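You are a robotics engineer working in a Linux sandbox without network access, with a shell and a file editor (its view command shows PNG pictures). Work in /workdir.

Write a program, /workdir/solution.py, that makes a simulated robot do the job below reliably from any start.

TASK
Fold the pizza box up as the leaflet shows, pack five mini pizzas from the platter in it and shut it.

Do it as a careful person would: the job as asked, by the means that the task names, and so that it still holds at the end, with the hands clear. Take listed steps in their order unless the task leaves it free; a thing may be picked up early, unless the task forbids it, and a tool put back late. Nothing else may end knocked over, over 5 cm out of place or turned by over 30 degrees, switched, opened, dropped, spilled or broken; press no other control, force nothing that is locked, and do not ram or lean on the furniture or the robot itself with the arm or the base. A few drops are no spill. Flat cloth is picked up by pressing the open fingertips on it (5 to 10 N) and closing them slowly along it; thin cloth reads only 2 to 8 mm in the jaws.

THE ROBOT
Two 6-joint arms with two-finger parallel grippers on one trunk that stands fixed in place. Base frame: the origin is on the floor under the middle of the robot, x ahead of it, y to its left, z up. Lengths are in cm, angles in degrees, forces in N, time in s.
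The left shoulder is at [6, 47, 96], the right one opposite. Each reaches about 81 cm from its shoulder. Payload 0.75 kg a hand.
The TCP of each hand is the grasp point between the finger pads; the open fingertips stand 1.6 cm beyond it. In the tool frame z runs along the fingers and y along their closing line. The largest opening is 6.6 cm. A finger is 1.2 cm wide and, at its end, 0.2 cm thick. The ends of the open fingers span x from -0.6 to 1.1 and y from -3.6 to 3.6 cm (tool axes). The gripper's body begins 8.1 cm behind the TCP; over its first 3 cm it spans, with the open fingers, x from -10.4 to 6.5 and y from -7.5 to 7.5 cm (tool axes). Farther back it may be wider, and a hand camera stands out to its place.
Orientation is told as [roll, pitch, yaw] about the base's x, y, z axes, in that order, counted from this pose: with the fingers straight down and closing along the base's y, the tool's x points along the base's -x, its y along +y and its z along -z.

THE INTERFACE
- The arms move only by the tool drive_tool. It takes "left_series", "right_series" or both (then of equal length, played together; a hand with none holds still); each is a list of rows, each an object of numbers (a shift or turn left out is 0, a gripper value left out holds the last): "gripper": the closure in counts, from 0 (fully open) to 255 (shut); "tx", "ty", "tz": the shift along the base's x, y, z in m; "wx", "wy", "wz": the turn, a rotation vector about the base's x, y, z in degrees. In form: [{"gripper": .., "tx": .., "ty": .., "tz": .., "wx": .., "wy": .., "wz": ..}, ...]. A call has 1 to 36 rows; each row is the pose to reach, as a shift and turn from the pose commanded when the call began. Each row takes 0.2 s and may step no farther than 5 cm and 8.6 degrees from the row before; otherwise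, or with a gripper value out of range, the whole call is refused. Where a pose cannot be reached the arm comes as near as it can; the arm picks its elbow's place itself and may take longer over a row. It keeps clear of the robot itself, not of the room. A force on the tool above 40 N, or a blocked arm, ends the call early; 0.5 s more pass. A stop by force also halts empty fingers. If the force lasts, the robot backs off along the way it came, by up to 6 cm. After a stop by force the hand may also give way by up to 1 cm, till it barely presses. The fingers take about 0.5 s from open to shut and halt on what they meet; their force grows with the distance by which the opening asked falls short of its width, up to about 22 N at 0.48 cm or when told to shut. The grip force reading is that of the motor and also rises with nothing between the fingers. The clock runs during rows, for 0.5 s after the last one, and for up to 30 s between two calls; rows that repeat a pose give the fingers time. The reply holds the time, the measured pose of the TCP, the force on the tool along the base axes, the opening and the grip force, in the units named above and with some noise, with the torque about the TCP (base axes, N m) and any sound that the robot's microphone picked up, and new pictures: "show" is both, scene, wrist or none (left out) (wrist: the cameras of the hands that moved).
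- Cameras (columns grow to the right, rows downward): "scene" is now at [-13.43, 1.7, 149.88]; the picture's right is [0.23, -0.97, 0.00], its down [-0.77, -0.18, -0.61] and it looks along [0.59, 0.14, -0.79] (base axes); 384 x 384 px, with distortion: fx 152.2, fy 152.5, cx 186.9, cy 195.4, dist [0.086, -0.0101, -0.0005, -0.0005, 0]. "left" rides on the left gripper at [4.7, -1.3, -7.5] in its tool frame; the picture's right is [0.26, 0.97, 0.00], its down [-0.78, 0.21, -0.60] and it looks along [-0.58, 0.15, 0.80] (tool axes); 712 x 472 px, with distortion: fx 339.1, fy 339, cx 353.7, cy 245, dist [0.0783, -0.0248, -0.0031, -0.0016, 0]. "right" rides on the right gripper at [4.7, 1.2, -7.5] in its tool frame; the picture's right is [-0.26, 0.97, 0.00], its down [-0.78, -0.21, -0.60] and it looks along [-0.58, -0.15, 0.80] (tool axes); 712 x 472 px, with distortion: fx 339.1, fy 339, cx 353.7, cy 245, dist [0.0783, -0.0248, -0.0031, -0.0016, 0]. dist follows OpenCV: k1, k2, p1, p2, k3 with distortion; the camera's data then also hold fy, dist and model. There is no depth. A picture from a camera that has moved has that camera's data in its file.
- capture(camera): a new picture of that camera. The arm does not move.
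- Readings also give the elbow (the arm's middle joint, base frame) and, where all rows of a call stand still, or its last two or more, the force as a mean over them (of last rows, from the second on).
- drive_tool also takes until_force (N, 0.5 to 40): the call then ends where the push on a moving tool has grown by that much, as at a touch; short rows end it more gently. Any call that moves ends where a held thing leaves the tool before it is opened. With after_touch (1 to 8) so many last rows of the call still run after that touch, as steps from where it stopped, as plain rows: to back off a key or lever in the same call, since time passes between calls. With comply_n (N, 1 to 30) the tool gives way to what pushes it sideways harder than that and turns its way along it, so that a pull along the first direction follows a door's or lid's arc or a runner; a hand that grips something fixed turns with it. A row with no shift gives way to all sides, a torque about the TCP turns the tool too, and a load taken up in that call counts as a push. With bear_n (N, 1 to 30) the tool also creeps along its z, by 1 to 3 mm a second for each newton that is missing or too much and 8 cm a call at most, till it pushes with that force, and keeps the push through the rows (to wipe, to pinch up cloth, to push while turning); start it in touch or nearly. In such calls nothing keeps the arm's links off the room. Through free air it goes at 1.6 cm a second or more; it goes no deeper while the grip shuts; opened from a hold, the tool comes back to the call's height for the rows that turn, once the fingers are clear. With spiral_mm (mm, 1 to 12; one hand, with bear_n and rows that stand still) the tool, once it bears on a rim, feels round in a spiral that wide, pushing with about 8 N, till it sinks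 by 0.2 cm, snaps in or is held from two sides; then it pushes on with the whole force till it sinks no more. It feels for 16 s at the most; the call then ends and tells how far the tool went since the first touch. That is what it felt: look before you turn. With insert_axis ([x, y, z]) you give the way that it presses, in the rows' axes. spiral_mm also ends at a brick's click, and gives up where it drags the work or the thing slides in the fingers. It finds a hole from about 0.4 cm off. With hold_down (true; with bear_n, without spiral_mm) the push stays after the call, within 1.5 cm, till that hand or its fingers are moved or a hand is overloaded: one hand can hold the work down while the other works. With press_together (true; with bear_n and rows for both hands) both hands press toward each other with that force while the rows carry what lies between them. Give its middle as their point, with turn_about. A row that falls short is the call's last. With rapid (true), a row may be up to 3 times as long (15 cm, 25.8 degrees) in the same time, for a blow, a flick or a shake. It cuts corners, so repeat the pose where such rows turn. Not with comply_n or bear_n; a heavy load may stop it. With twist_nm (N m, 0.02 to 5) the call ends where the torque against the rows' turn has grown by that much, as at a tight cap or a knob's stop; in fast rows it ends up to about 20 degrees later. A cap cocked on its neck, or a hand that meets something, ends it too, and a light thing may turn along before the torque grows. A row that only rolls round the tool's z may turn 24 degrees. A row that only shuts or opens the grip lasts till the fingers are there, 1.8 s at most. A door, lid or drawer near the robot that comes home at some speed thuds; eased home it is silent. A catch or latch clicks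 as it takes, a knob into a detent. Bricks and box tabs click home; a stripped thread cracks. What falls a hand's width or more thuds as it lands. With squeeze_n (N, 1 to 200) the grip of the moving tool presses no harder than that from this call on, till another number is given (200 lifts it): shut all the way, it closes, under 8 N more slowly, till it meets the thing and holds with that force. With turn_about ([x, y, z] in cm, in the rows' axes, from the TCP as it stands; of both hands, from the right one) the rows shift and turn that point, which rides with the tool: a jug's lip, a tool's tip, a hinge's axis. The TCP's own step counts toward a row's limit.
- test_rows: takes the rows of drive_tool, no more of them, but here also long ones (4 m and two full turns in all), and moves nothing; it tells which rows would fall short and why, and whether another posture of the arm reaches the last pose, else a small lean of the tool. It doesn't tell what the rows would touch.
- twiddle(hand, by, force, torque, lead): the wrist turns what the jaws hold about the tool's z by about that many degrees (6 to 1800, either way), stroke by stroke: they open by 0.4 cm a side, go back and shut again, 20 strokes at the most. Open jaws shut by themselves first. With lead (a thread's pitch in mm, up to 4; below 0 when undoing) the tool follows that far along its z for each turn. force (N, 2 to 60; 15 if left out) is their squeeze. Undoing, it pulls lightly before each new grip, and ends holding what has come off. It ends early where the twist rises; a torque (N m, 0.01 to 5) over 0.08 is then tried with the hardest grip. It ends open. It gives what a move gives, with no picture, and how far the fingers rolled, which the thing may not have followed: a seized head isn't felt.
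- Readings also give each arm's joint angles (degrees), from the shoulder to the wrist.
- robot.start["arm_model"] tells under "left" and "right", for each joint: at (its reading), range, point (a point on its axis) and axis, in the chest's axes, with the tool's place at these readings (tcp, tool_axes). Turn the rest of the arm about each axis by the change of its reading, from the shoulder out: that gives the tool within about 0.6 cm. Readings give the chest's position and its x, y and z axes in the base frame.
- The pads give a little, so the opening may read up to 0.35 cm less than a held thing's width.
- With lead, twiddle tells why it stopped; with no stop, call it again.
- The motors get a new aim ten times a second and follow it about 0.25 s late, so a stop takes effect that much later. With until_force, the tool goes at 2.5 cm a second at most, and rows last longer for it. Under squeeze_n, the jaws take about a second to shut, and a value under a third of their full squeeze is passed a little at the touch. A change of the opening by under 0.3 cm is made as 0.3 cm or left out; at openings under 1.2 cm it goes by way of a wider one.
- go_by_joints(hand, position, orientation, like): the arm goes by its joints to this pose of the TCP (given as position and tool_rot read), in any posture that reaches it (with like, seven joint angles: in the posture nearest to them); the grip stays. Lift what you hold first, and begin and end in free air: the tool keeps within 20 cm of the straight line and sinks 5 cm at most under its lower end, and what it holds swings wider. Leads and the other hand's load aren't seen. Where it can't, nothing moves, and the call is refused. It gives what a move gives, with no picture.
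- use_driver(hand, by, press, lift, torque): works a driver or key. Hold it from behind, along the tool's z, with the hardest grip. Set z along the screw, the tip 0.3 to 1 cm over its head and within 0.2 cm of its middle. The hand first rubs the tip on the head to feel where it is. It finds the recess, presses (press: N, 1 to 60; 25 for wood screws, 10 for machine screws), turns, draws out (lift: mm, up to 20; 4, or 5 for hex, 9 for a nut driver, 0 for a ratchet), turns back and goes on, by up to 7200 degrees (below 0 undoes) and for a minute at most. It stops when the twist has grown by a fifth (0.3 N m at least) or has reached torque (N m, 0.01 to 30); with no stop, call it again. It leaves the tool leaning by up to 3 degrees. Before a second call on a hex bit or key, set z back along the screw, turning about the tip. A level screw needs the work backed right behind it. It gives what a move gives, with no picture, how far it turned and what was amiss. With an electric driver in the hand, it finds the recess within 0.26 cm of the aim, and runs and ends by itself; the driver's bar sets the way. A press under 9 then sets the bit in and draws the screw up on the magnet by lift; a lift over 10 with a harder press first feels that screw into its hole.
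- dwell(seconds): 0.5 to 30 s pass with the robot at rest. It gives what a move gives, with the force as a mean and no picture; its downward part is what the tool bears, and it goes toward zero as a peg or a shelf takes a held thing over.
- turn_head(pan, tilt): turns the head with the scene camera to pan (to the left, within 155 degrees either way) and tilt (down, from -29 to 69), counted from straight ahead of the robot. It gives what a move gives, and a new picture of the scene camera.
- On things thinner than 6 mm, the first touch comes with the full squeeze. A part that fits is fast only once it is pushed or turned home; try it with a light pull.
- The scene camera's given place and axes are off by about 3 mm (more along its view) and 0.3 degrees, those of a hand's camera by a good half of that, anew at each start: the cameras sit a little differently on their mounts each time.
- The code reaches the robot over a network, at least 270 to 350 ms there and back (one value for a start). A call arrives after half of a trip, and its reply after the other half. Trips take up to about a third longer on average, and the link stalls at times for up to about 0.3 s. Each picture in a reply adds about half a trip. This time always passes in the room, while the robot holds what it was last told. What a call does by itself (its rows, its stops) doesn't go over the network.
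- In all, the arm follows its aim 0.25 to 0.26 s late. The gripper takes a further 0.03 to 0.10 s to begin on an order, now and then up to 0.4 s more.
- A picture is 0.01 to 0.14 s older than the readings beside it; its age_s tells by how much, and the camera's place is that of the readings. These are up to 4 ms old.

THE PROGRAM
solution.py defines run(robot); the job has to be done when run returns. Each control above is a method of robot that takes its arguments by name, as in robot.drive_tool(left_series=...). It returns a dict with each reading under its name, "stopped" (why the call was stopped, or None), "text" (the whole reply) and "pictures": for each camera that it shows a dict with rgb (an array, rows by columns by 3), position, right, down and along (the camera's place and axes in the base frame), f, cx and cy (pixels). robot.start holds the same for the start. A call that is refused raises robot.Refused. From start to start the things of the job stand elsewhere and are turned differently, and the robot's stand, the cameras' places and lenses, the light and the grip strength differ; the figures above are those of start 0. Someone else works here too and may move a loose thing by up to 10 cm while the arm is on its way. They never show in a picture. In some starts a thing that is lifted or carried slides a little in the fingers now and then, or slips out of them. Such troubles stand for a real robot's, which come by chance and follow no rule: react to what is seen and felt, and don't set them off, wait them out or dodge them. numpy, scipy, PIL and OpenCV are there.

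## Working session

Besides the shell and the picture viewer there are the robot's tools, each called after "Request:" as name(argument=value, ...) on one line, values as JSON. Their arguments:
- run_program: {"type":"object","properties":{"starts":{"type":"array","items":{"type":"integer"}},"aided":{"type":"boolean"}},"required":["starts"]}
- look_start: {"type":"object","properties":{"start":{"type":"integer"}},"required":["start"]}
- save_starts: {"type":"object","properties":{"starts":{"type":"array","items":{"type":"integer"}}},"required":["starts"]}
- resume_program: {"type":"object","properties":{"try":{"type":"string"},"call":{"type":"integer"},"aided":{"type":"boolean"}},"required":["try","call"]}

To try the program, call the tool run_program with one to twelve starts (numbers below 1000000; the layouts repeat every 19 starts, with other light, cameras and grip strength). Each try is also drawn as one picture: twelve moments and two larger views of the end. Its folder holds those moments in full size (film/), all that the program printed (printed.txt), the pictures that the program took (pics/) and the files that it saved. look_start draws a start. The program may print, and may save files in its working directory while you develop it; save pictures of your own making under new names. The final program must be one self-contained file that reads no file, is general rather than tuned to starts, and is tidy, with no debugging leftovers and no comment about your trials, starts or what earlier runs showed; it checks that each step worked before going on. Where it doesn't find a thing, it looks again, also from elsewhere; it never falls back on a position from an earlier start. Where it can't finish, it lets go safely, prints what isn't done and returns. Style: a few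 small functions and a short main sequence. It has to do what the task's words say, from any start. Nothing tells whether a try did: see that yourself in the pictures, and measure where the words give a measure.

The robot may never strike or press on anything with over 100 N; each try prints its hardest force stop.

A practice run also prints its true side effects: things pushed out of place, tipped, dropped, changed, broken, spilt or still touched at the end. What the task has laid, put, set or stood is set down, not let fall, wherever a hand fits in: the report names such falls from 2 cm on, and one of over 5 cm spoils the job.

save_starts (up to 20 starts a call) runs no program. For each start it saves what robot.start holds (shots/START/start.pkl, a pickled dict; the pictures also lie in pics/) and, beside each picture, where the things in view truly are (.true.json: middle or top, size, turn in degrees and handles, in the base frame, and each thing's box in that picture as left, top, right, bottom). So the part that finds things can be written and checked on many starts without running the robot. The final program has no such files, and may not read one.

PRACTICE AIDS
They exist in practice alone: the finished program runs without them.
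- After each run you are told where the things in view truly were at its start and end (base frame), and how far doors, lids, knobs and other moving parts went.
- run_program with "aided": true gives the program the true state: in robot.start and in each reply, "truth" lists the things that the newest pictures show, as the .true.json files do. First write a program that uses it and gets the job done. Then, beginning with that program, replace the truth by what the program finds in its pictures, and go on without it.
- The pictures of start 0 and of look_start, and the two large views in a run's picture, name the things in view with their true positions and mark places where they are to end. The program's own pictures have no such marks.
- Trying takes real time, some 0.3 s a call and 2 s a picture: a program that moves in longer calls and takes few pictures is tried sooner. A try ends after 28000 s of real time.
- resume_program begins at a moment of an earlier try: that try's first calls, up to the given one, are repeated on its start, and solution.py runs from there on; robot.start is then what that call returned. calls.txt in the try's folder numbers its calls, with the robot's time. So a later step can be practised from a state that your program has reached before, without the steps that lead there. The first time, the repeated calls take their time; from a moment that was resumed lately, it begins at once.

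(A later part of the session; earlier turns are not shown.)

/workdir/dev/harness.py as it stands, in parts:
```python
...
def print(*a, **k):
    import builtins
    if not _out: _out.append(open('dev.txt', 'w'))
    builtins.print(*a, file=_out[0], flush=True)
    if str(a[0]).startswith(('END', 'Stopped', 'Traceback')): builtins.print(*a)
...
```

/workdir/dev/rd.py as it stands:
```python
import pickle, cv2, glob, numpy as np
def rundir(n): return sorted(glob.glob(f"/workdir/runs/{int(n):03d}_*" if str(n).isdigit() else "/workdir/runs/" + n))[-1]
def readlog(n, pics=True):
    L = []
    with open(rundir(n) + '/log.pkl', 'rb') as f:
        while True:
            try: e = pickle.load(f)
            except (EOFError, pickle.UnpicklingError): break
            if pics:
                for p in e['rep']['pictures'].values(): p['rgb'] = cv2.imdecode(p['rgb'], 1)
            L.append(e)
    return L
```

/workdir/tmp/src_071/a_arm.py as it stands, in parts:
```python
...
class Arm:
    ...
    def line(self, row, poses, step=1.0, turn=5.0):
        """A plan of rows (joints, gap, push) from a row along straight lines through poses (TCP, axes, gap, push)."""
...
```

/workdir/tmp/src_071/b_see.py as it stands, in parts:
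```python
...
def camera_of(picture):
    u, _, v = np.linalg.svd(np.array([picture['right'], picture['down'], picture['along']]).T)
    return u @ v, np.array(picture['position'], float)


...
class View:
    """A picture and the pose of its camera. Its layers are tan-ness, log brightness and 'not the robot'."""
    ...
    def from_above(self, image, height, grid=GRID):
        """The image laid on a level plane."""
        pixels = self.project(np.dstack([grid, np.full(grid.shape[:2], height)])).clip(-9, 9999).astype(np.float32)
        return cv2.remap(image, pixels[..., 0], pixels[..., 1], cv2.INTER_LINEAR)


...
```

View /workdir/runs/071_start114/film.png

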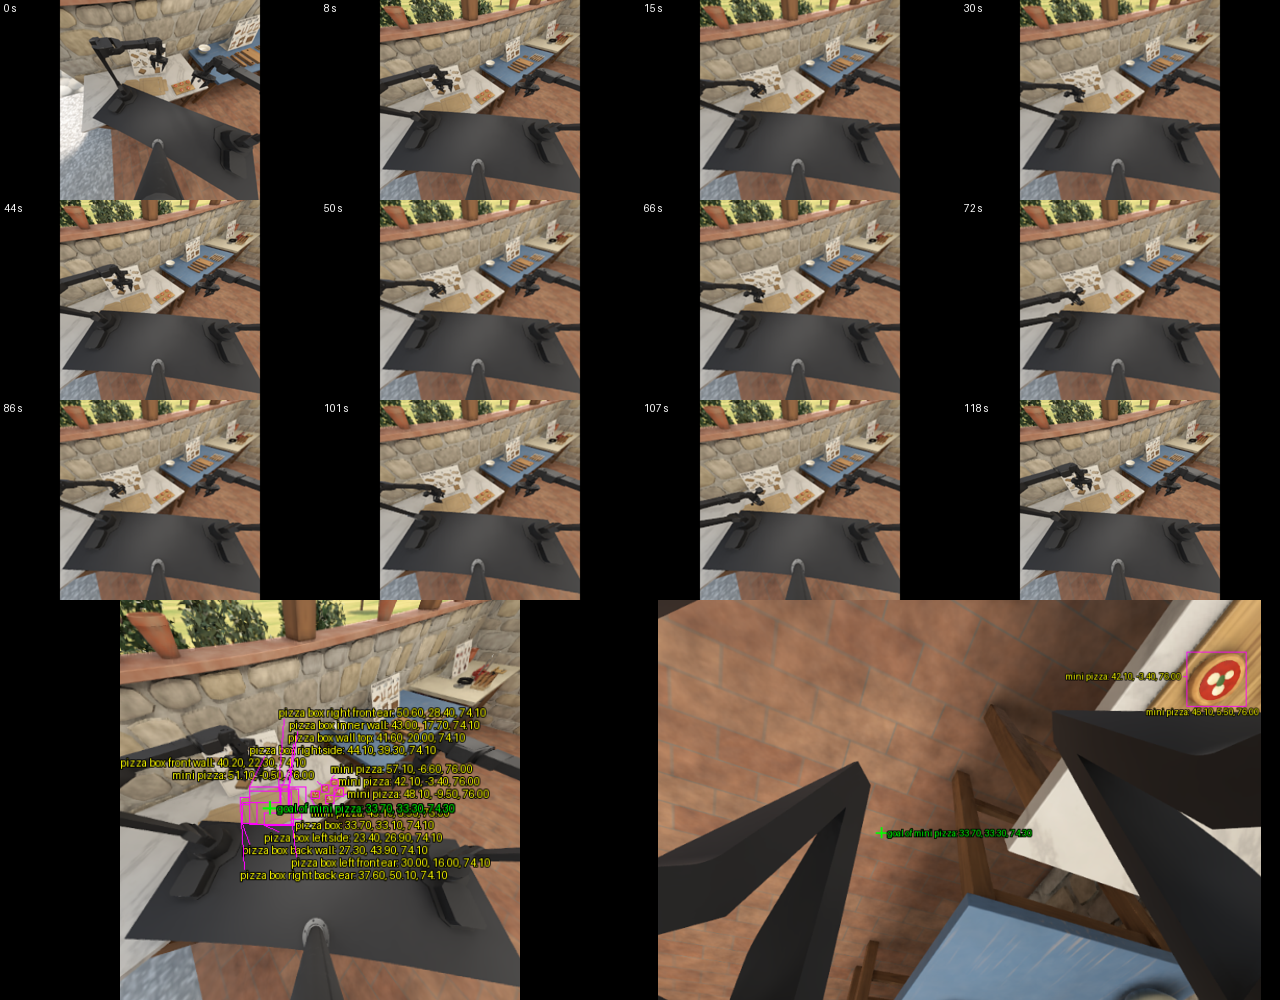

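View /tmp/m.png

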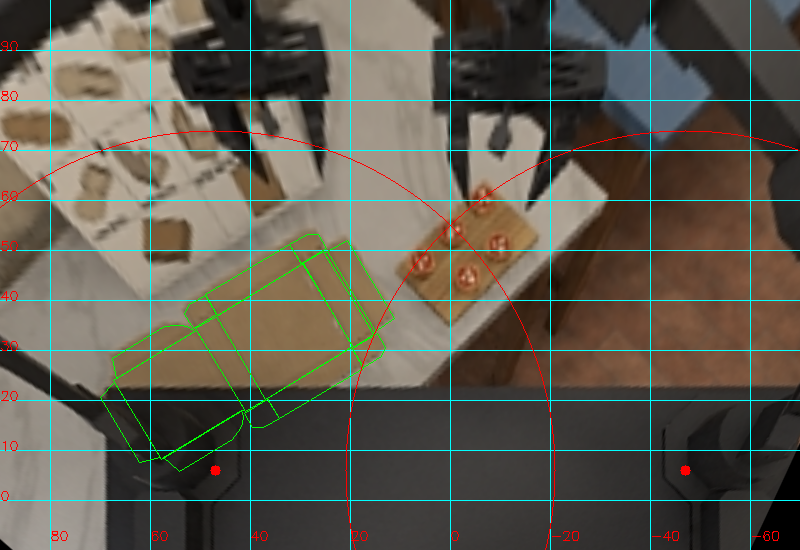

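```bash
cd /workdir; sed -n 140,352p src/c_moves.py
```

```text
            rise = min(rise, steepest)
            gap = face(length, a) @ cos_sin(rise)
            radius = behind * cos_sin(rise)[1] if a - rise > 90 else None
        if radius is not None:
            rise, gap = heading(face(radius, a)), np.linalg.norm(face(radius, a))
            if face(length, a) @ cos_sin(rise) < 0.3:
                break
        path.append((rise, gap, a))
    return behind, path


def curling(name, angle, top, lean):
    """Fold a flap farther with one hand, which holds the card down as it does so."""
    crease, out, along, length = flap(name)
    behind, path = curl_path(length, max(angle, 0), top)

    def at(rise, gap, lift=0.0, press=0.0, squeeze=0.0):
        axes, outer = jaws(out, along, rise, lean)
        return pose(crease - out * (behind + 0.1) + UP * (SKIN + lift), axes, lowest(axes, gap, [-outer]), gap - squeeze,
                    -UP * press - out * 5 * (squeeze > 0))

    first, (last, gap, end) = path[0][0], path[-1]
    sweep = [at(rise, gap - 0.1, 0, 28, 0.8 if a - rise < 45 else 0.35) for rise, gap, a in path]
    leave = max(last, 22) if end - last > 90 else last
    return [stage(at(first, OPEN, 7), at(first, OPEN, 1), at(first, OPEN), at(first, OPEN, 0, 7), *[at(first, path[0][1] - 0.1, 0, 7)] * 3),
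            stage(at(first, path[0][1] - 0.1, 0, 28), *sweep[:1] * 3, squeeze_n=10),
            stage(*sweep[1:], squeeze_n=10 if path[0][2] - first < 45 else 200),
            stage(*[at(r, g, 0, 6) for r, g in np.linspace((last, gap), (leave, OPEN), 5)], at(leave, OPEN, 0.5), at(leave, OPEN, 6), squeeze_n=200)]


def stroking(name, angle, top, lean, slant=5, preload=6, stiffness=1.0):
    """Get one pad under the raised edge of a wall, and push the wall over to top."""
    crease, out, along, length = flap(name)
    axes, outer = jaws(out, along, -slant, lean)

    def at(point, push=NO_PUSH):
        return pose(point, axes, pad(OPEN, outer, lean), OPEN, push)

    def edge(a):
        return crease + np.dot((length, SKIN), wall_axes(out, a))

    def tip(a):
        depth = np.interp(a, [50, 85], [min(edge(angle)[2] - 0.05, 1.2), 1.2])
        return edge(a) - depth * (UP + out * np.tan(np.radians(slant)) if a < 90 - slant else wall_axes(out, a)[0])

    def pushing(a):
        amounts = np.interp(a, [35, 70], [preload, 0]), stiffness * np.interp(a - angle, [0, 15, 145], [0, 3.5, 10])
        return at(tip(a), -np.dot(amounts, wall_axes(out, a)))

    near = tip(angle) + out * 0.7
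    back = [tip(a) + wall_axes(out, a)[1] * 0.3 for a in np.linspace(top, max(spring_back(top) - 11, 60), 5)[1:]]
    return [stage(at(flat(near) + UP * (near[2] + 7)), at(near + UP), at(near), at(tip(angle)), *[pushing(angle)] * 2),
            stage(*map(pushing, (angle + 2, *steps(angle + 2, top, 8), top))),
            stage(*map(at, back), at(back[-1] + UP * 5), step=1.5)]


def tucking_ear(side, end, wall, angle, top, lean):
    """Swing the ear at one end of a raised side inward with one fingertip; the other finger stays outside the side."""
    up_wall, off_wall = wall_axes(ACROSS * side, wall)
    ahead = -FORWARD * end
    crease = np.array([side * 9.65, end * 9.83, SKIN]) + up_wall * 2.7
    axes, outer = jaws(ACROSS * side, -ahead, 0, lean)

    def at(a, off=0.0, lift=0.0):
        c, s = cos_sin(a)
        off += SKIN + np.interp(a, [0, 60, 90, 140], [0.9, 0.8, 0.5, 0.25])
        point = crease + (ahead * c - off_wall * s) * 3.9 + (ahead * s + off_wall * c) * off
        gap = np.clip((crease - point) @ off_wall + 0.7, 0, OPEN)
        return pose(point + UP * lift, axes, pad(gap, -outer, 0), gap)

    rest = top / 2 - 5
    return [stage(at(angle, 1, 5), at(angle, 1)),
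            stage(at(angle), *map(at, steps(angle, top, 10)), at(top), at(top)),
            stage(*[at(a, 0.3) for a in steps(top, rest, 20)], at(rest, 0.5, 5), step=1.5)]


def clamping(side, lean):
    """Grip a side, pause while its ear springs forward, and hold it a little past upright; then let it go."""
    def at(out, height, gap, wall=88, press=0):
        return pose([side * (9.65 + out), 4, height], jaws(ACROSS * side, FORWARD, wall - 90, lean)[0], BETWEEN_TIPS, gap, -UP * press)

    return [stage(at(0.8, 8, 5), at(0.8, 1.3, 5), at(0.4, 1.3, 3), at(0.1, 1.3, 1.5), *[at(0.05, 1.3, 0)] * 6,
                  *[at(0, 1.3, 0, 90)] * 3, at(-0.05, 1.3, 0, 92.5, 6)),
            stage(at(0, 1.3, 0, 90), at(0, 1.3, 2), *[at(0.75, 1.3, 5)] * 2, at(0.75, 8.3, 5), step=1.5)]


def rolling(wall, roll, lean):
    """Stand the front wall up and fold its inner part level over the ears; then crease the narrow top hard, and go on down.

    A wall that was rolled before and has sprung back is stood up with the outer finger.
    """
    def over(wall, roll, slant, lever=3.56, force=5.0, off=None, shift=NO_PUSH):
        off, top = np.interp(roll, [0, 100], [0.3, 0]) if off is None else off, min(max(roll / 2, roll - 12), 96)
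        point = folded('inner', [ROLL_AT, -15.64 - lever, -SKIN - off], front=wall, top=top, inner=roll - top)
        axes, outer = jaws(FORWARD, ACROSS, -slant, lean)
        clear = np.interp(roll, [82, 84], [0.25, 0]) - (point - flap('front')[0]) @ wall_axes(FORWARD, wall)[1]
        gap = np.clip(clear / cos_sin(wall + slant)[1], np.interp(wall, [50, 80], [0, 4.4]) if roll < 83 else 0, OPEN)
        return pose(point + shift, axes, pad(gap, -outer, lean), gap, -wall_axes(FORWARD, wall + roll)[1] * force)

    def standing(a, shift=NO_PUSH):
        if roll < 50:
            return over(a, roll, 27, np.interp(wall - a, [0, 20], [3.56, 2.8]), 2, 0.4, shift)
        axes, outer = jaws(FORWARD, ACROSS, -40, lean)
        return pose(folded('front', [ROLL_AT, -13.7, -SKIN], front=a) + shift, axes, pad(OPEN, outer, lean), OPEN)

    inward = [over(90, 84, 27, lever) for lever in steps(3.56, 1.6, 0.35)]
    outward = [over(90, *way) for way in np.linspace((108, 25, 1.6, 9), (130, 15, 3.5, 5), 7)]
    return [stage(*[standing(wall - 20, FORWARD * 3.5 + UP * lift) for lift in (5, 0)], *map(standing, np.linspace(wall - 20, 88, 4))),
            stage(*[over(88, a, 27) for a in (25, 40, 55, 70) if a > roll], over(88, 82, 27), step=0.6),
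            stage(*inward, *[over(90, a, 26, 1.6, 10) for a in (*steps(84, 108, 4), 108, 108)], *outward, step=0.6)]


def seating(lean):
    """Pinch the front's two walls together, which drags the tabs over the base; then ease the grip and draw the walls down.

    Too hard a grip binds the inner wall on the ears and too light a one leaves the tabs beside their slots, so there are several tries.
    """
    def astride(height, slant=0, span=1, gap=0, press=0):
        axes, outer = jaws(FORWARD, ACROSS, -slant, lean)
        point = [ROLL_AT, -10.2 + (5 - height) * np.tan(np.radians(min(slant, 0))), height]
        return pose(point, axes, pad(span, outer, lean), gap, -UP * press)

    stages = []
    for height, grip in ((2.6, 12), (2.3, 9), (3.0, 15), (2.3, 7)):
        pinch = (1.7, 5, 3, 3), (1.6, -12, 3.2, 3.2), (1.6, -12, 3, 0), (1.9, -6, 2.2, 0), (height,)
        push = np.linspace((height, 0), (height, 18), 12), np.linspace((height, 18), (height - 0.4, 18), 20)
        stages += [stage(*[astride(*p) for p in pinch for _ in range(4)], step=0.4, turn=3, squeeze_n=200),
                   stage(*[astride(height)] * 3, squeeze_n=grip),
                   stage(*[astride(h, press=force) for h, force in np.vstack(push)])]
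    return stages + [stage(astride(2.2), *[astride(2.2, 0, 1.6, 3)] * 3, astride(8, 0, 1.6, 3), squeeze_n=200)]


def raising_lid(angle, lean, top=85):
    """Take the lid by its near wing, bring it upright to break the crease of the back wall, and ease it back."""
    def at(a, gap, shift=NO_PUSH):
        axes, _ = jaws(-ACROSS, FORWARD, 0, lean - np.interp(a, [20, 85], [0, 28]))
        return pose(folded('lid', [-9.15, 27, 2.2], back=a) + shift, axes, [0.3, 0, 1.0], gap)

    rest = top / 2 - 5
    return [stage(at(angle, 3.5, UP * 6), at(angle, 3.5)),
            stage(*[at(angle, 0)] * 5, squeeze_n=10),
            stage(*[at(a, 0) for a in (*steps(angle, top, 7), top, top, *steps(top, rest, 9))], step=1.5),
            stage(*[at(rest, 3)] * 3, at(rest, 3, FORWARD * 5 + UP * 6), step=1.5, squeeze_n=200)]


def swinging_lid(back, lid, azimuth):
    """Push the lid up from behind with shut fingers, then over to about 158 degrees; then leave.

    Its wings only enter while the back wall stands, so a lid that was bent before is pushed close to that wall.
    """
    def at(u, v, wall, total, force=0.0, shift=(0, 0)):
        point = folded('lid', [u, v, -0.2], back=wall, lid=total - wall)
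        return pose(point + [0, *shift], pointing(azimuth, 40), [np.interp(total, [100, 140], [-0.2, 0.8]), 0, TIP], 0, FORWARD * force)

    def by_edge(total, *shift):
        return at(np.interp(total, [90, 120], [0, -3]), np.interp(total, [60, 120], [32.8, 30.5]), min(total - lid, 86), total, 0, *shift)

    if lid > 25:
        near = [at(0, 17.4, back, back + lid, 0, shift) for shift in ((9, 6), (2.5, 0))]
        over = [at(0, 17.4, *way) for way in np.linspace((back, back + lid, 0), (91, 162, 3), 12)]
        return [stage(*near, *over, step=1.5), stage(over[-1]), stage(at(0, 17.4, 91, 162, 0, (3, 3)))]
    near = [by_edge(back + lid, shift) for shift in ((5, 4), (4, -1.5), (0.5, -1))]
    return [stage(*near, *map(by_edge, steps(back + lid, 130, 5)), step=1.5), stage(*map(by_edge, steps(130, 158, 5)), step=1.5),
            stage(by_edge(158, (3, 3)), step=1.5)]


def backing(azimuth):
    """Set shut fingers behind the back wall, so that the box cannot slide; then leave."""
    def at(v, height):
        return pose([0, v, height], pointing(azimuth, 8), [-0.25, 0, TIP], 0)

    return [stage(at(15, 10), at(12, 3.6), at(10.3, 3.6)), stage(at(13, 4), at(14, 12), step=1.5)]


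def tucking_flap(start, angle, lean):
    """Hold the half shut lid down with the upper finger; then bend its flap with the lower pad, and lower it in behind the front wall."""
    lever, span = 2.6, 4.5

    def rise_for(total, a):
        return np.degrees(np.arcsin((lever * cos_sin(a)[1] + SKIN) / span)) + total - 180

    def holding(total, rise, gap, back=0.0, lift=0.0):
        axes, upper = jaws(-FORWARD, ACROSS, rise, lean)
        return pose(folded('lid', [0, 32.3, -SKIN], back=90, lid=total - 90) + UP * lift - axes[:, 2] * back, axes, pad(gap, upper, lean), gap)

    def bending(total, a, force, shift=NO_PUSH):
        axes, upper = jaws(-FORWARD, ACROSS, rise_for(total, a), lean)
        point = folded('flap', [0, 34.3 + lever, -SKIN], back=90, lid=total - 90, flap=a)
        return pose(point + shift, axes, pad(span, -upper, lean), span, -FORWARD * force)

    way = (160, angle, 0), (160, 75, 1), (160, 90, 2.5), (161, 102, 3), (166, 103, 2.5), (170, 103, 2.5), (173, 99, 2), (173, 75, 0)
    return [stage(holding(start, 40, OPEN, 9), holding(start, 40, OPEN, 0.5, 0.5), *[holding(160, 40, OPEN)] * 2),
            stage(*[holding(160, rise, OPEN) for rise in steps(40, rise_for(160, angle), 5)], *[bending(*w) for w in way for _ in range(3)], step=0.3, turn=3),
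            stage(bending(172.5, 75, 0, FORWARD * 3 + UP * 5), step=1.5)]


def moving_pizza(source, grip, target, release):
    """Near a pizza with two halts for a picture and take it by its rim; carry it low to the box, just over the wall, and set it down."""
    def at(middle, axes, gap, height=None):
        return pose(middle if height is None else flat(middle) + UP * height, axes, [0.3, 0, 1.35], gap)

    low, high = PLATTER_HEIGHT + PIZZA_HEIGHT + 0.9, WALL + 2
    before_wall = min((p for p in np.linspace(source, target, 40) if np.abs(p[:2]).max() > 15), key=np.linalg.norm, default=source)
    return [stage(at(source, grip, OPEN, high), show='wrist'),
            stage(at(source, grip, OPEN, low), show='wrist'),
            stage(at(source, grip, OPEN), step=0.25, until_force=4.5),
            stage(*[at(source, grip, 0)] * 6, squeeze_n=4.5),
            stage(at(source, grip, 0, low + 0.4), at(before_wall, grip, 0, low + 0.4), *[at(before_wall, grip, 0, high)] * 2,
                  at(target, release, 0, high), step=2),
            stage(at(target, release, 0, target[2] + 1), *[at(target, release, 0)] * 2, step=1.5),
            stage(*[at(target, release, 6)] * 3, at(target, release, 6, high + 2), step=1.5, squeeze_n=200)]
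```

```bash
cd /workdir; sed -n 130,185p src/b_see.py; echo ...; sed -n 285,362p src/b_see.py; sed -n 1,58p src/a_arm.py
```

```text
def unit(v):
    return v / (np.linalg.norm(v, axis=-1, keepdims=True) + 1e-9)


class View:
    """A picture and the pose of its camera. Its layers are tan-ness, log brightness and 'not the robot'."""

    def __init__(self, picture, axes, eye):
        self.picture, self.axes, self.eye = picture, axes, eye
        rgb = cv2.GaussianBlur(picture['rgb'].astype(np.float32), (0, 0), 0.8)
        total = rgb.sum(2) + 25
        tan, bright = (rgb[..., 0] - rgb[..., 2]) / total, np.percentile(total, 85)
        self.grey = np.percentile(tan[total > 0.7 * bright], 10)
        robot = (total < 0.45 * bright) & (tan < self.grey + 0.06) | (total < 0.17 * bright)
        self.layers = np.dstack([tan, np.log(total), ~robot]).astype(np.float32)
        self.card = np.clip((tan - self.grey - 0.07) / 0.03, -1, 1) * ~robot

    def project(self, points, nudge=np.zeros(6)):
        """Pixels of points; nudge turns and shifts the camera. Points outside its field go far off."""
        c, pic = (points - self.eye - nudge[3:]) @ rotation(nudge[:3]) @ self.axes, self.picture
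        x, y = c[..., 0] / np.maximum(c[..., 2], 0.01), c[..., 1] / np.maximum(c[..., 2], 0.01)
        r2 = np.minimum(x * x + y * y, 3.0)
        k1, k2, p1, p2, k3 = pic['dist']
        gain = 1 + r2 * (k1 + r2 * (k2 + r2 * k3))
        return np.stack([pic['f'] * (x * gain + 2 * p1 * x * y + p2 * (r2 + 2 * x * x)) + pic['cx'],
                         pic['fy'] * (y * gain + 2 * p2 * x * y + p1 * (r2 + 2 * y * y)) + pic['cy']], -1)

    def from_above(self, image, height, grid=GRID):
        """The image laid on a level plane."""
        pixels = self.project(np.dstack([grid, np.full(grid.shape[:2], height)])).clip(-9, 9999).astype(np.float32)
        return cv2.remap(image, pixels[..., 0], pixels[..., 1], cv2.INTER_LINEAR)


def visible_edges(view, box, nudge=np.zeros(6)):
    """The samples of the box's outline that the view should show: their panel, point, pixel, normal and kind."""
    frames, eye = box.frames(), view.eye + nudge[3:]
    panel, slot = SAMPLES[:, 0].astype(int), SAMPLES[:, 5] > 0
    point = np.c_[SAMPLES[:, 1:3], np.zeros(len(panel))]
    out, face = np.einsum('nij,nj->ni', frames[0][panel, :, :2], SAMPLES[:, 3:5]), frames[0][panel, :, 2]
    along, ray = np.cross(face, out), unit(carry(frames, panel, point) - eye)
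    across = unit(np.cross(along, ray))
    across *= np.where((across * out).sum(1) < 0, -1, 1)[:, None]
    facing = (face * ray).sum(1)
    point[:, 2] = CARD / 2 * np.where(slot, -np.sign(facing), np.sign((across * face).sum(1)))
    place = carry(frames, panel, point)
    inside, (beyond, share), farther = first_hit(frames, eye, place - across * 0.4)[0], \
        first_hit(frames, eye, place + across * 0.45), first_hit(frames, eye, place + across * 0.9)[0]
    depth = (share - 1) * np.linalg.norm(place - eye, axis=1)
    level = (beyond >= 0) & (np.abs(depth) < 0.5) & ((frames[0][beyond, :, 2] * face).sum(1) > 0.94)
    kind = np.select([slot, level, (beyond < 0) & (farther < 0)], [SLOT, CREASE, SILHOUETTE], OVERLAP)
    pixel = view.project(place, nudge)
    normal = unit(view.project(place + along * 0.1, nudge) - pixel)[:, ::-1] * [1, -1]
    normal *= np.sign((normal * (view.project(place + across * 0.1, nudge) - pixel)).sum(1))[:, None]
    seen = (inside == panel) & (np.abs(facing) > 0.12) & ((kind != OVERLAP) | (beyond >= 0) & (depth > -0.8))
    seen &= (pixel > 3).all(1) & (pixel < np.array(view.layers.shape[1::-1]) - 4).all(1)
    return panel[seen], point[seen], pixel[seen], normal[seen], kind[seen]
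...
    fit, angles = max(fits, key=lambda f: f.count), {}
    for name, (low, high) in unsure.items():
        angles[name] = max(np.arange(low, high + 0.1, 2.0),
                           key=lambda a: fit.evidence({**angles, name: a}, [name]) - ((a - box.angles[name]) / (high - low) * 4) ** 2)
    return Fit(views, fit.box.but(angles=angles), CAMERA_PLAY, (0.5, 2), {**loose, **dict.fromkeys(unsure, 5.0)}, (8, 6, 4, 4))


def card_map(view):
    """The table from above: 1 where it looks like card, -1 where it is bare, 0 where it is hidden."""
    tan, light, clear = view.from_above(view.layers, TABLE + CARD).transpose(2, 0, 1)
    near = (clear > 0.9) & (np.abs(GRID - [42, 5]) < [20, 50]).all(-1)
    bare = np.percentile(tan[near & (light > np.median(light[near]) - 0.1)], 25)
    return (np.clip((tan - bare - 0.065) / 0.03, -1, 1) * (clear > 0.5)).astype(np.float32)


def shadow(box, eye, margin=0.0):
    """The box as seen from eye, on a square of grid cells round its place."""
    frames, image = box.frames(), np.zeros((2 * HALF + 1, 2 * HALF + 1), np.uint8)
    for i, outline in enumerate(OUTLINES):
        corners = carry(frames, [i] * len(outline), np.c_[outline, np.zeros(len(outline))])
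        corners = eye + (corners - eye) * ((TABLE + CARD - eye[2]) / (corners[:, 2:] - eye[2]))
        cells = np.round(((corners - box.place)[:, 1::-1] / CELL + HALF) * 16).astype(np.int32)
        cv2.fillPoly(image, [cells], 1, shift=4)
    size = 2 * int(margin / CELL) + 1
    return cv2.dilate(image, cv2.getStructuringElement(cv2.MORPH_ELLIPSE, (size, size))).astype(np.float32)


def covers(box, eye, points, margin):
    """Which points of the table the box hides from eye."""
    cells = np.round((points - box.place)[:, :2] / CELL + HALF).astype(int).clip(0, 2 * HALF)
    return shadow(box, eye, margin)[cells[:, 0], cells[:, 1]] > 0


def find_box(view, boxes, within):
    """The one of these boxes, shifted by no more than within, whose shape fits a view of the table best; None if none fits."""
    seen, best = card_map(view), (0.4, None)
    for box in boxes:
        inner, outer = shadow(box, view.eye), shadow(box, view.eye, 2.5)
        score = cv2.filter2D(seen, -1, (inner - 1.5 * (outer - inner)) / inner.sum(), borderType=cv2.BORDER_CONSTANT)
        score *= np.linalg.norm(GRID - box.place[:2], axis=-1) < within
        if score.max() > best[0]:
            best = score.max(), box.but(GRID[np.unravel_index(score.argmax(), score.shape)] - box.place[:2])
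    return best[1]


def square(centre, half, cell):
    """A grid of points on a square."""
    ticks = np.arange(-round(half / cell), round(half / cell) + 1) * cell
    return np.stack(np.meshgrid(centre[0] + ticks, centre[1] + ticks, indexing='ij'), -1)


def redness(view, height, grid):
    """How red the picture is on a level plane; card, wood and the table give about 0."""
    red, green, blue = view.from_above(view.picture['rgb'].astype(np.float32), height, grid).transpose(2, 0, 1)
    return (red - 2 * green + blue) / (red + green + blue + 25)


def find_pizzas(view, centre, half):
    """The places of the pizzas in a square round centre, clearest first: red discs with a paler ring all round."""
    grid, patch = square(centre, half, 0.25), square((0, 0), 4, 0.25)
    red, radius = redness(view, centre[2], grid), np.linalg.norm(patch, axis=-1)
    disc, ring = (radius > 0.7) & (radius < 1.9), (radius > 2.8) & (radius < 3.9)
    halves = [patch @ cos_sin(angle) > 0.5 for angle in range(0, 360, 60)]
    score = np.min([cv2.filter2D(red, -1, (disc & h) / (disc & h).sum() - (ring & h) / (ring & h).sum()) for h in halves], 0)
    peaks = (score > 0.035) & (score == cv2.dilate(score, np.ones((25, 25))))
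    return [np.array([*p, centre[2]]) for p in grid[peaks][np.argsort(-score[peaks])]]


def sauce_centre(view, place):
    """The exact middle of a pizza in a close view, or None if its sauce is not seen whole."""
    grid = square(place, 3.2, 0.05)
    red = cv2.GaussianBlur(redness(view, place[2], grid), (0, 0), 1)
    sauce = (red > 0.55 * np.percentile(red, 92)) & (np.linalg.norm(grid - place[:2], axis=-1) < 2.9)
    hull = cv2.convexHull(grid[sauce].astype(np.float32))
    middle, radius = cv2.minEnclosingCircle(hull)
    return np.array([*middle, place[2]]) if 1.6 < radius < 2.5 and cv2.contourArea(hull) > 2.6 * radius ** 2 else None


"""Fold a pizza box from its flat blank, pack five mini pizzas in it and shut it.

Lengths are in cm, forces in N, angles in degrees; joint vectors are in radians.
The box's own axes are u (across), v (from the front wall to the lid) and z (up).
"""
import cv2
import numpy as np
from scipy.optimize import least_squares
from scipy.spatial.transform import Rotation

UP = np.array([0.0, 0.0, 1.0])
NO_PUSH = np.zeros(3)


class Trouble(Exception):
    """A step did not go as planned."""


class OutOfReach(Trouble):
    """An arm cannot follow a movement."""


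# ---------------------------------------------------------------- rotations

def rz(a):
    c, s = np.cos(a), np.sin(a)
    return np.array([[c, -s, 0], [s, c, 0], [0, 0, 1.0]])


def ry(a):
    c, s = np.cos(a), np.sin(a)
    return np.array([[c, 0, s], [0, 1.0, 0], [-s, 0, c]])


def rotvec(turn):
    return Rotation.from_matrix(turn).as_rotvec()


def rotation(vector):
    return Rotation.from_rotvec(vector).as_matrix()


def cos_sin(degrees):
    return np.cos(np.radians(degrees)), np.sin(np.radians(degrees))


def heading(v):
    return np.degrees(np.arctan2(v[1], v[0]))


def wrapped(degrees):
    return (degrees + 180) % 360 - 180


def steps(first, last, size):
    """Values after first, up to last, no more than size apart."""
    return np.linspace(first, last, int(abs(last - first) / size) + 2)[1:]
```

```bash
cd /workdir; cat dev/mock.py; cat dev/mk.sh; cat dev/newlib.py; ls dev; ls runs/071_start114/pics | head -30
```

```text
"""Kinematic mock: runs the job with perfect looks; reports hand-hand clearance and hand-box clearance in flights."""
import sys, pickle, glob, traceback
sys.path.insert(0,'/workdir/dev')
for _f in sorted(glob.glob('/workdir/src/[a-e]_*.py')): exec(compile(open(_f).read(),_f,'exec'))
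import os
if os.environ.get('EXTRA'):
    SHORT={}; _ab=str; exec(open(os.environ['EXTRA']).read())
np.set_printoptions(precision=1,suppress=True,linewidth=200)
def hand_balls(s, gap):
    B = [(0.3, k * (gap / 2 + y), z, r) for k in (-1, 1) for y, z, r in ((0.15, 1.1, 0.5), (0.4, 0, 0.8), (0.7, -1.6, 1.15), (0.9, -3.6, 1.7), (0.7, -6.0, 2.3))]
    B += [(0, y, -9.5, 2.4) for y in (-5.8, -3, 0, 3, 5.8)] + [(0, 0, z, 3.3) for z in (-12.5, -16, -20)]
    B += [(-8.0, 0, -11.3, 3.0), (-4.5, 0, -12.3, 1.6), (5.2, 1.2 * s, -8.3, 1.5), (3, 1.0 * s, -9.5, 1.3)]
    return np.array(B)
def arm_balls(arm, q, gap):
    p, R, _, pt = arm.chain(q); B = hand_balls(arm.sign, gap)
    fore = pt[3] + (pt[2] - pt[3]) * np.linspace(0.1, 1, 8)[:, None]
    return np.vstack([np.c_[p + B[:, :3] @ R.T, B[:, 3]], np.c_[fore, np.full(8, 3.0)]])
def apart(A, B):
    return (np.linalg.norm(A[:, None, :3] - B[None, :, :3], axis=2) - A[:, None, 3] - B[None, :, 3]).min()
def box_clear(box, B):
    best=(99,None)
    for i,(turn,shift) in enumerate(zip(*box.frames())):
        l=(B[:,:3]-shift)@turn
        out=np.maximum((l[:,:2]@OUTWARD[i].T-(OUTLINES[i]*OUTWARD[i]).sum(1)).max(1),0)
        d=np.hypot(out,l[:,2])-B[:,3]-0.15
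        if d.min()<best[0]: best=(d.min(),NAMES[i]+'/%d'%d.argmin())
    return best
class Refused(Exception): pass
class Fake:
    Refused=Refused
    def __init__(s,start):
        s.start=start; s.arms={n:Arm(n,start) for n in ('left','right')}
        s.q={n:a.q.copy() for n,a in s.arms.items()}; s.cmd={n:a.command for n,a in s.arms.items()}; s.gap={n:6.6 for n in s.arms}
        s.clock=0; s.calls=0; s.trace=[]; s.pics=0
    def reply(s,show=None):
        r={'stopped':None,'text':'heard: click, click','pictures':{c:None for c in ('left','right','scene')}}
        s.calls+=1; s.clock+=0.9; s.pics+=bool(show)
        for n,a in s.arms.items():
            p,R=a.forward(s.q[n]); r[n+'_position']=p; r[n+'_tool_rot']=Rotation.from_matrix(R@DOWN).as_euler('xyz',degrees=True)
            r[n+'_ft_force']=np.zeros(3); r[n+'_finger_force']=0; r[n+'_joint angles']=np.insert(np.degrees(s.q[n]),2,0); r[n+'_grip_width']=0.85 if getattr(s,'thin',0) else max(s.gap[n]+0.6,5)
        return r
    def drive_tool(s,show=None,**kw):
        for n,a in s.arms.items():
            rows=kw.get(n+'_series')
            if not rows: continue
            assert len(rows)<=36
            p0,R0=s.cmd[n]; pp,Rp=p0,R0
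            for r in rows:
                p=p0+100*np.array([r['tx'],r['ty'],r['tz']]); R=rotation(np.radians([r['wx'],r['wy'],r['wz']]))@R0
                assert np.linalg.norm(p-pp)<=5 and np.degrees(np.linalg.norm(rotvec(R@Rp.T)))<=8.6
                pp,Rp=p,R; s.gap[n]=OPEN*(1-r['gripper']/255)
                q=a.inverse(p,R,s.q[n])
                if q is None: print('   !! command out of reach',n,p); continue
                real=s.bench.rig.arms[n=='right']
                s.q[n]=q-real.lead(q)-real.strain(q,real.push)*0
            s.cmd[n]=(p,R)
        s.clock+=0.2*max(len(kw.get(n+'_series') or []) for n in s.arms)
        return s.reply(show)
    def go_by_joints(s,hand,position,orientation,like):
        R=Rotation.from_euler('xyz',orientation,degrees=True).as_matrix()@DOWN; s.cmd[hand]=(np.array(position),R)
        q=s.arms[hand].inverse(np.array(position),R,np.radians(np.delete(like,2))); d=np.abs(q-s.q[hand]).max()
        if d>0.2: print('   go_by_joints big',hand,np.degrees(q-s.q[hand]))
        s.q[hand]=q-s.bench.rig.arms[hand=='right'].lead(q)
        return s.reply()
    def dwell(s,**kw): return s.reply()
    def turn_head(s,**kw): return s.reply(True)
def main(n,verbose=True,jitter=(0,0,0)):
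    global other_things, View, calibrate, free_place, find_box, pizzas_in_box, next_pizza, close_sight
    start=pickle.load(open('/workdir/shots/%d/start.pkl'%n,'rb'))
    import json
    things=json.load(open('/workdir/shots/%d/pics/000_scene.true.json'%n))['things']
    tb=[t for t in things if t['name']=='pizza box'][0]; pizzas=[np.array(t['centre']) for t in things if t['name']=='mini pizza']
    for c in ('left','right'):
        for t in json.load(open('/workdir/shots/%d/pics/000_%s.true.json'%(n,c)))['things']:
            if t['name']=='mini pizza' and all(np.linalg.norm(p-t['centre'])>1 for p in pizzas): pizzas.append(np.array(t['centre']))
    start['truth']=things
    robot=Fake(start); bench=Bench(robot); robot.bench=bench; packed=[]
    def report(what,flight):
        tr,robot.trace=robot.trace,[]
        if not tr: return
        hh=min(apart(arm_balls(bench.left,q['left'],g['left']),arm_balls(bench.right,q['right'],g['right'])) for _,q,g in tr)
        name=tr[0][0]; arm=bench.rig.arms[name=='right']
        balls=[arm_balls(arm,q[name],g[name]) for _,q,g in tr]
        bc=min((box_clear(bench.box,B if flight else B[10:]) for B in balls),key=lambda x:x[0])
        low=min((B[(0 if flight else 10):,2]-B[(0 if flight else 10):,3]).min() for B in balls)-74
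        deck=min(np.min(np.hypot(np.maximum(B[:,0]-17,0),np.maximum(B[:,2]-83.3,0))-B[:,3]) for B in balls)
        flag=('HANDS ' if hh<1.5 else '')+('BOX ' if bc[0]<(1 if flight else 0.3) else '')+('LOW ' if low<(3 if flight else 1) else '')+('DECK ' if deck<1.5 else '')
        q=np.degrees([t[1][name] for t in tr])
        if verbose or flag: print('  %-5s %-28s rows %3d hands %5.1f box %5.1f %-14s low %4.1f deck %4.1f q5 %4.0f..%4.0f q3>%3.0f %s'%(name,what,len(tr),hh,bc[0],bc[1],low,deck,q[:,4].min(),q[:,4].max(),q[:,2].min(),flag))
    def caller():
        return '/'.join([f.name for f in traceback.extract_stack() if f.filename.endswith(('d_bench.py','e_job.py')) and f.name not in ('<lambda>','insist','do','begin','go_on','finish','photograph','view')][-2:])
    fly0,play0=bench.rig.fly,bench.rig.play; state={'fly':False}
    def fly(arm,q,gap):
        state['fly']=True; fly0(arm,q,gap); state['fly']=False; report('fly '+caller(),True)
    def play(arm,plan,**o):
        for q,g,_ in plan: robot.trace.append((arm.name,{a.name:(q if a is arm else a.goal) for a in bench.rig.arms},{a.name:(g if a is arm else a.gap) for a in bench.rig.arms}))
        r=play0(arm,plan,**o)
        if not state['fly']: report(caller(),False)
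        return r
    bench.rig.fly,bench.rig.play=fly,play
    begin0=bench.begin
    def begin(arm,movements):
        k=[0]
        def counted():
            for m in movements:
                k[0]+=1; yield m
        r=begin0(arm,counted())
        if k[0]>1: print('        (choice %d) %s'%(k[0],caller()))
        return r
    bench.begin=begin
    class View:
        def __init__(s,*a): pass
    Arm.camera=lambda s,p,q:(None,None)
    bench.overview=lambda attempt=0: robot.turn_head()
    def look(arm,target,distance=18,tilt=20,facing=None):
        # the world changes first
        had=any(bench.guesses); bench.box=bench.guessed(bench.guesses[0]); bench.guesses=[{}]
        a=bench.box.angles
        for e in ('back ear+','back ear-'): pass
        target=np.array(target,float)
        if had: bench.view(arm,target,*((distance+4,tilt-12,bench.azimuth(arm,target)+40*arm.sign) if facing is None else (16,5,facing)))
        bench.view(arm,target,distance,tilt,bench.azimuth(arm,target))
    bench.look=look
    find_box=lambda view,boxes,within: Box([*tb['centre'][:2],74],tb['yaw']) if within>50 else bench.box
    other_things=lambda view,box: np.array([[64.,25,74]]*20)
    def calibrate(bench,arms):
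        for arm in arms: take_shots(bench,arm)
    free_place=lambda view,box,x,front,y: Box([x+jitter[0],y+1+jitter[1],74],jitter[2],box.angles)
    def pizzas_in_box(bench):
        t=np.array([-2.5,-2.5,0]); bench.look(bench.right,t,26,10); bench.view(bench.right,t,24,10,bench.azimuth(bench.right,t)+35); return list(packed)
    def next_pizza(bench):
        return bench.box.local(pizzas[len(packed)%len(pizzas)])
    def close_sight(bench,source):
        bench.go_on(bench.right); return source,True
    global aim_at_pizza
    if not hasattr(main,'pack0'): main.pack0=aim_at_pizza
    def aim_at_pizza(bench,target): main.pack0(bench,target); packed.append(target)
    for step in STEPS:
        if verbose: print(step.__name__, 'calls',robot.calls,'clock',round(robot.clock),'pics',robot.pics)
        robot.thin=step.__name__=='roll_front'
        try: step(bench)
        except Trouble as t: print('TROUBLE',n,step.__name__,t); return
    bench.park(*bench.rig.arms)
    print(n,'done calls',robot.calls,'clock',round(robot.clock),'pics',robot.pics,{k:round(v) for k,v in bench.box.angles.items()} if verbose else '')
if __name__=='__main__':
    if sys.argv[1]=='-v': main(int(sys.argv[2]))
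    else:
        for n in sys.argv[1:]: print('start',n); main(int(n),False)
#!/bin/bash
# dev/mk.sh [UNTIL-step|-] [run call step]   |  dev/mk.sh plain
cd /workdir
cat src/[a-e]_*.py > solution.py
[ "$1" = plain ] && exit
U=None; [ -n "$1" ] && [ "$1" != - ] && U="'$1'"
R=None; [ -n "$2" ] && R="('$(ls -d /workdir/runs/$2* | tail -1)', $3, '$4')"
{ echo; cat dev/logrobot.py; echo "LIMIT, UNTIL, RESUME = ${LIMIT:-4500}, $U, $R"; cat dev/harness.py; [ -n "$EXTRA" ] && cat $EXTRA; } >> solution.py
python3 -c "import solution" && echo built
import sys,pickle,glob,json,time
sys.path.insert(0,'/workdir/dev')
for _f in ('a_arm','b_see'): exec(compile(open('/workdir/src/%s.py'%_f).read(),_f,'exec'))
from rd import readlog, rundir
np.set_printoptions(precision=2,suppress=True,linewidth=200)
SHORT = {'left side': 'side-', 'right side': 'side+', 'left front ear': 'front ear-', 'right front ear': 'front ear+', 'left back ear': 'back ear-', 'right back ear': 'back ear+',
         'front wall': 'front', 'wall top': 'top', 'inner wall': 'inner', 'back wall': 'back', 'lid': 'lid', 'lid flap': 'flap', 'left lid wing': 'wing-', 'right lid wing': 'wing+'}
def tangles(r): return {SHORT[t['name'][10:]]: t['now'] for t in r.get('truth') or [] if t['name'][10:] in SHORT}
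def tbox(r):
    for t in r.get('truth') or []:
        if t['name']=='pizza box': return np.array([*t['centre'][:2],t['yaw']])
def draw(view,box,nudge=np.zeros(6)):
    im=np.ascontiguousarray(view.picture['rgb'][...,::-1]).copy()
    panel,pt,pix,n,kind=visible_edges(view,box,nudge)
    for p,k in zip(pix,kind): cv2.circle(im,(int(round(p[0]*4)),int(round(p[1]*4))),6,[(0,255,0),(255,0,0),(0,0,255),(255,255,0)][k],-1,cv2.LINE_AA,2)
    return im
an1.py
an2.py
an3.py
an4.py
an5.py
an6.py
an7.py
arm.py
body.py
box.py
build.sh
cam.py
d.sh
devlib.py
exp1.py
exp10.py
exp11.py
exp12.py
exp13.py
exp14.py
exp15.py
exp16.py
exp17.py
exp18.py
exp19.py
exp2.py
exp20.py
exp21.py
exp22.py
exp23.py
exp24.py
exp25.py
exp3.py
exp4.py
exp5.py
exp6.py
exp7.py
exp8.py
exp9.py
geo0.py
harness.py
kin.py
logrobot.py
mk.sh
mk_bench.py
mk_pz.py
mock.py
mont.py
newlib.py
prim.py
q.py
rd.py
rect0.py
seq.py
show.sh
sum.sh
t_bad.py
t_cal.py
t_calls.py
t_cap.py
t_drag.py
t_jump.py
t_look.py
t_map.py
t_nick.py
t_nick2.py
t_pinch.py
t_piz.py
t_pz.py
t_scan.py
t_scene.py
t_tab.py
t_track.py
t_trial.py
top.py
top2.py
track.py
x_lib.py
000_left.json
000_left.png
000_right.json
000_right.png
000_scene.json
000_scene.png
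006_scene.json
006_scene.png
008_left.json
008_left.png
011_left.json
011_left.png
014_left.json
014_left.png
017_left.json
017_left.png
020_left.json
020_left.png
022_scene.json
022_scene.png
024_left.json
024_left.png
027_left.json
027_left.png
030_left.json
030_left.png
033_left.json
033_left.png
036_left.json
036_left.png
```

```bash
cd /workdir/dev; cat > t_over.py <<'E'
from newlib import *
from PIL import Image
def load(path):
    d=json.load(open(path+'.json')); d['rgb']=np.array(Image.open(path+'.png').convert('RGB')); return d
def pic_of(path):
    d=load(path); 
    if 'f' not in d: print(d.keys())
    return d
def topdown(v,scale=5,h=74.0):
    g=np.stack(np.meshgrid(np.arange(100,10,-1/scale),np.arange(70,-60,-1/scale),indexing='ij'),-1)
    im=np.ascontiguousarray(v.from_above(v.picture['rgb'].astype(np.float32),h,g).astype(np.uint8)[...,::-1])
    P=lambda x,y:(int((70-y)*scale),int((100-x)*scale))
    for x in range(20,100,20): cv2.line(im,P(x,70),P(x,-60),(255,255,0),1); cv2.putText(im,str(x),P(x,70),0,0.45,(0,0,255),1)
    for y in range(-60,70,20): cv2.line(im,P(100,y),P(10,y),(255,255,0),1); cv2.putText(im,str(y),P(11,y),0,0.45,(0,0,255),1)
    return im,P
if __name__=='__main__':
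    ims=[]
    for f in sys.argv[1:]:
        pic=pic_of(f); v=View(pic,*camera_of(pic)); ims.append(topdown(v)[0])
    if len(ims)%2: ims.append(ims[0]*0)
    cv2.imwrite('/tmp/m.png',np.vstack([np.hstack(ims[i:i+2]) for i in range(0,len(ims),2)]))
E
cat ../runs/071_start114/pics/006_scene.json; echo; python3 t_over.py ../runs/071_start114/pics/006_scene $(ls ../runs/071_start112/pics/*_scene.png | sed -n 2p | sed 's/.png//') $(ls ../runs/071_start105/pics/*_scene.png | sed -n 2p | sed 's/.png//')  $(ls ../runs/071_start102/pics/*_scene.png | sed -n 2p | sed 's/.png//')
```

```text
{"position": [-13.51, 0.63, 149.57], "right": [0.0871, -0.9962, 0.0], "down": [-0.8155, -0.0713, -0.5743], "along": [0.5722, 0.05, -0.8186], "f": 137.0, "cx": 186.9, "cy": 195.4, "fy": 137.4, "dist": [0.086, -0.0101, -0.0005, -0.0005, 0], "model": "radial", "age_s": 0.098}
```

View /tmp/m.png

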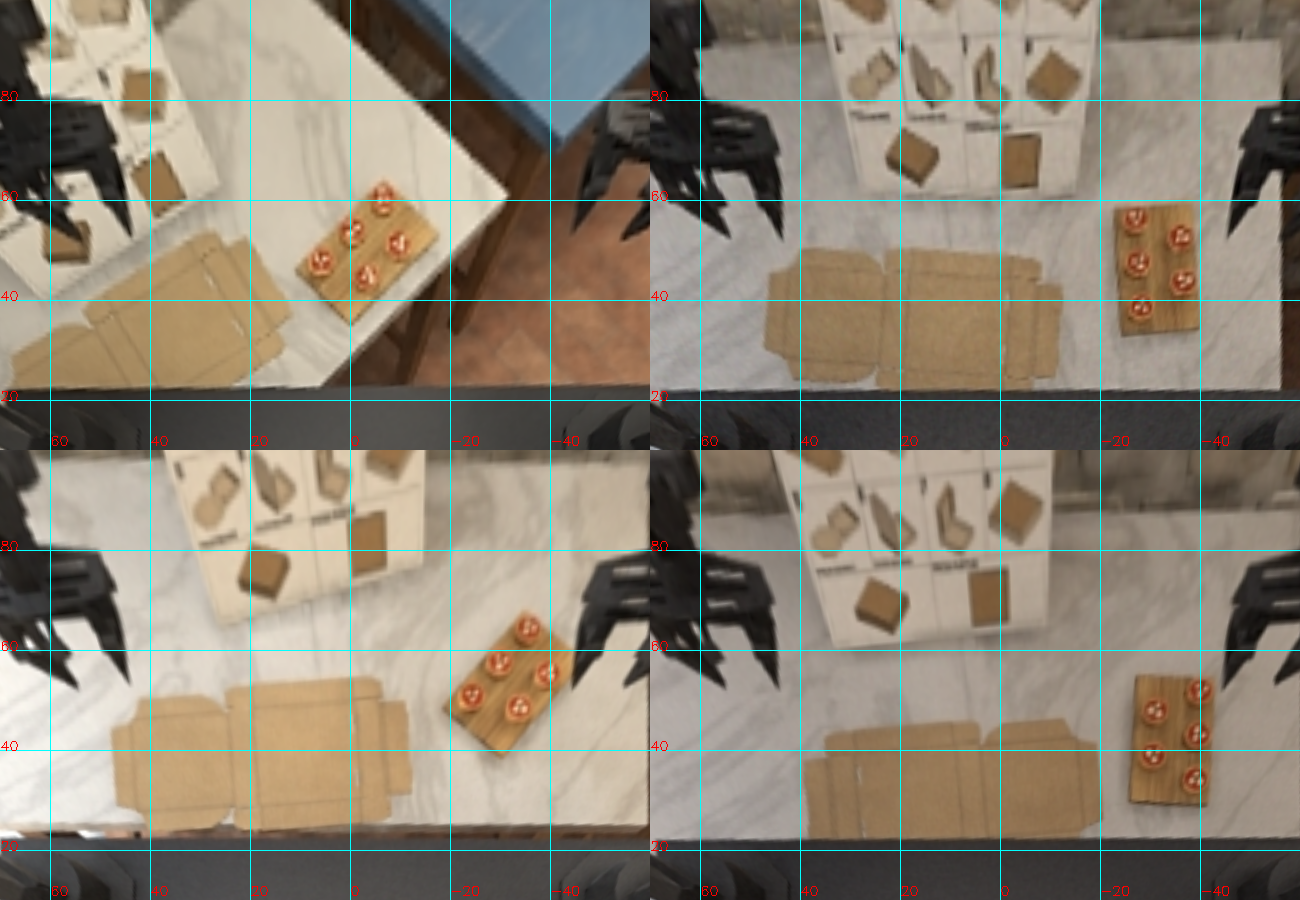

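```bash
cd /workdir/dev; ls ../runs/071_start102/pics/*_scene.png | sed 's/.*\///' | tr '\n' ' '; python3 - <<'E'
from t_over import *
fs=sorted(glob.glob('/workdir/runs/071_start102/pics/*_scene.png'))[1:17]
ims=[]
for f in fs:
    pic=pic_of(f[:-4]); v=View(pic,*camera_of(pic)); im=topdown(v,2.5)[0][75:]; cv2.putText(im,f.split('/')[-1][:3],(280,20),0,0.6,(0,0,255),2); ims.append(im)
cv2.imwrite('/tmp/m.png',np.vstack([np.hstack(ims[i:i+4]) for i in range(0,len(ims),4)]))
E
grep -h "Trying" ../runs/070_start{7,26,64}/dev.txt | cut -c1-120; python3 - <<'E'
import json
for s in (0,1,2,3,19):
    for c in ('scene',):
        print(s,[(t['name'],t.get('size'),t['centre']) for t in json.load(open('/workdir/shots/%d/pics/000_%s.true.json'%(s,c)))['things'] if t['name']=='platter'])
E
```

```text
000_scene.png 006_scene.png 182_scene.png 235_scene.png 253_scene.png 272_scene.png 302_scene.png 319_scene.png 349_scene.png 359_scene.png 376_scene.png 387_scene.png 404_scene.png 421_scene.png 648_scene.png 892_scene.png 905_scene.png 918_scene.png 934_scene.png 950_scene.png Trying again to turn the blank round: the box is not where it was
Trying again to turn the blank round: the box is not where it was
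Trying again to turn the blank round: it found no way there; nothing moved
0 [('platter', [15.6, 25.0, 1.2], [48.1, -3.5, 74.6])]
1 []
2 [('platter', [15.6, 25.0, 1.2], [41.2, -30.9, 74.6])]
3 [('platter', [15.6, 25.0, 1.2], [47.5, -27.4, 74.6])]
19 [('platter', [15.6, 25.0, 1.2], [48.1, -3.5, 74.6])]
```

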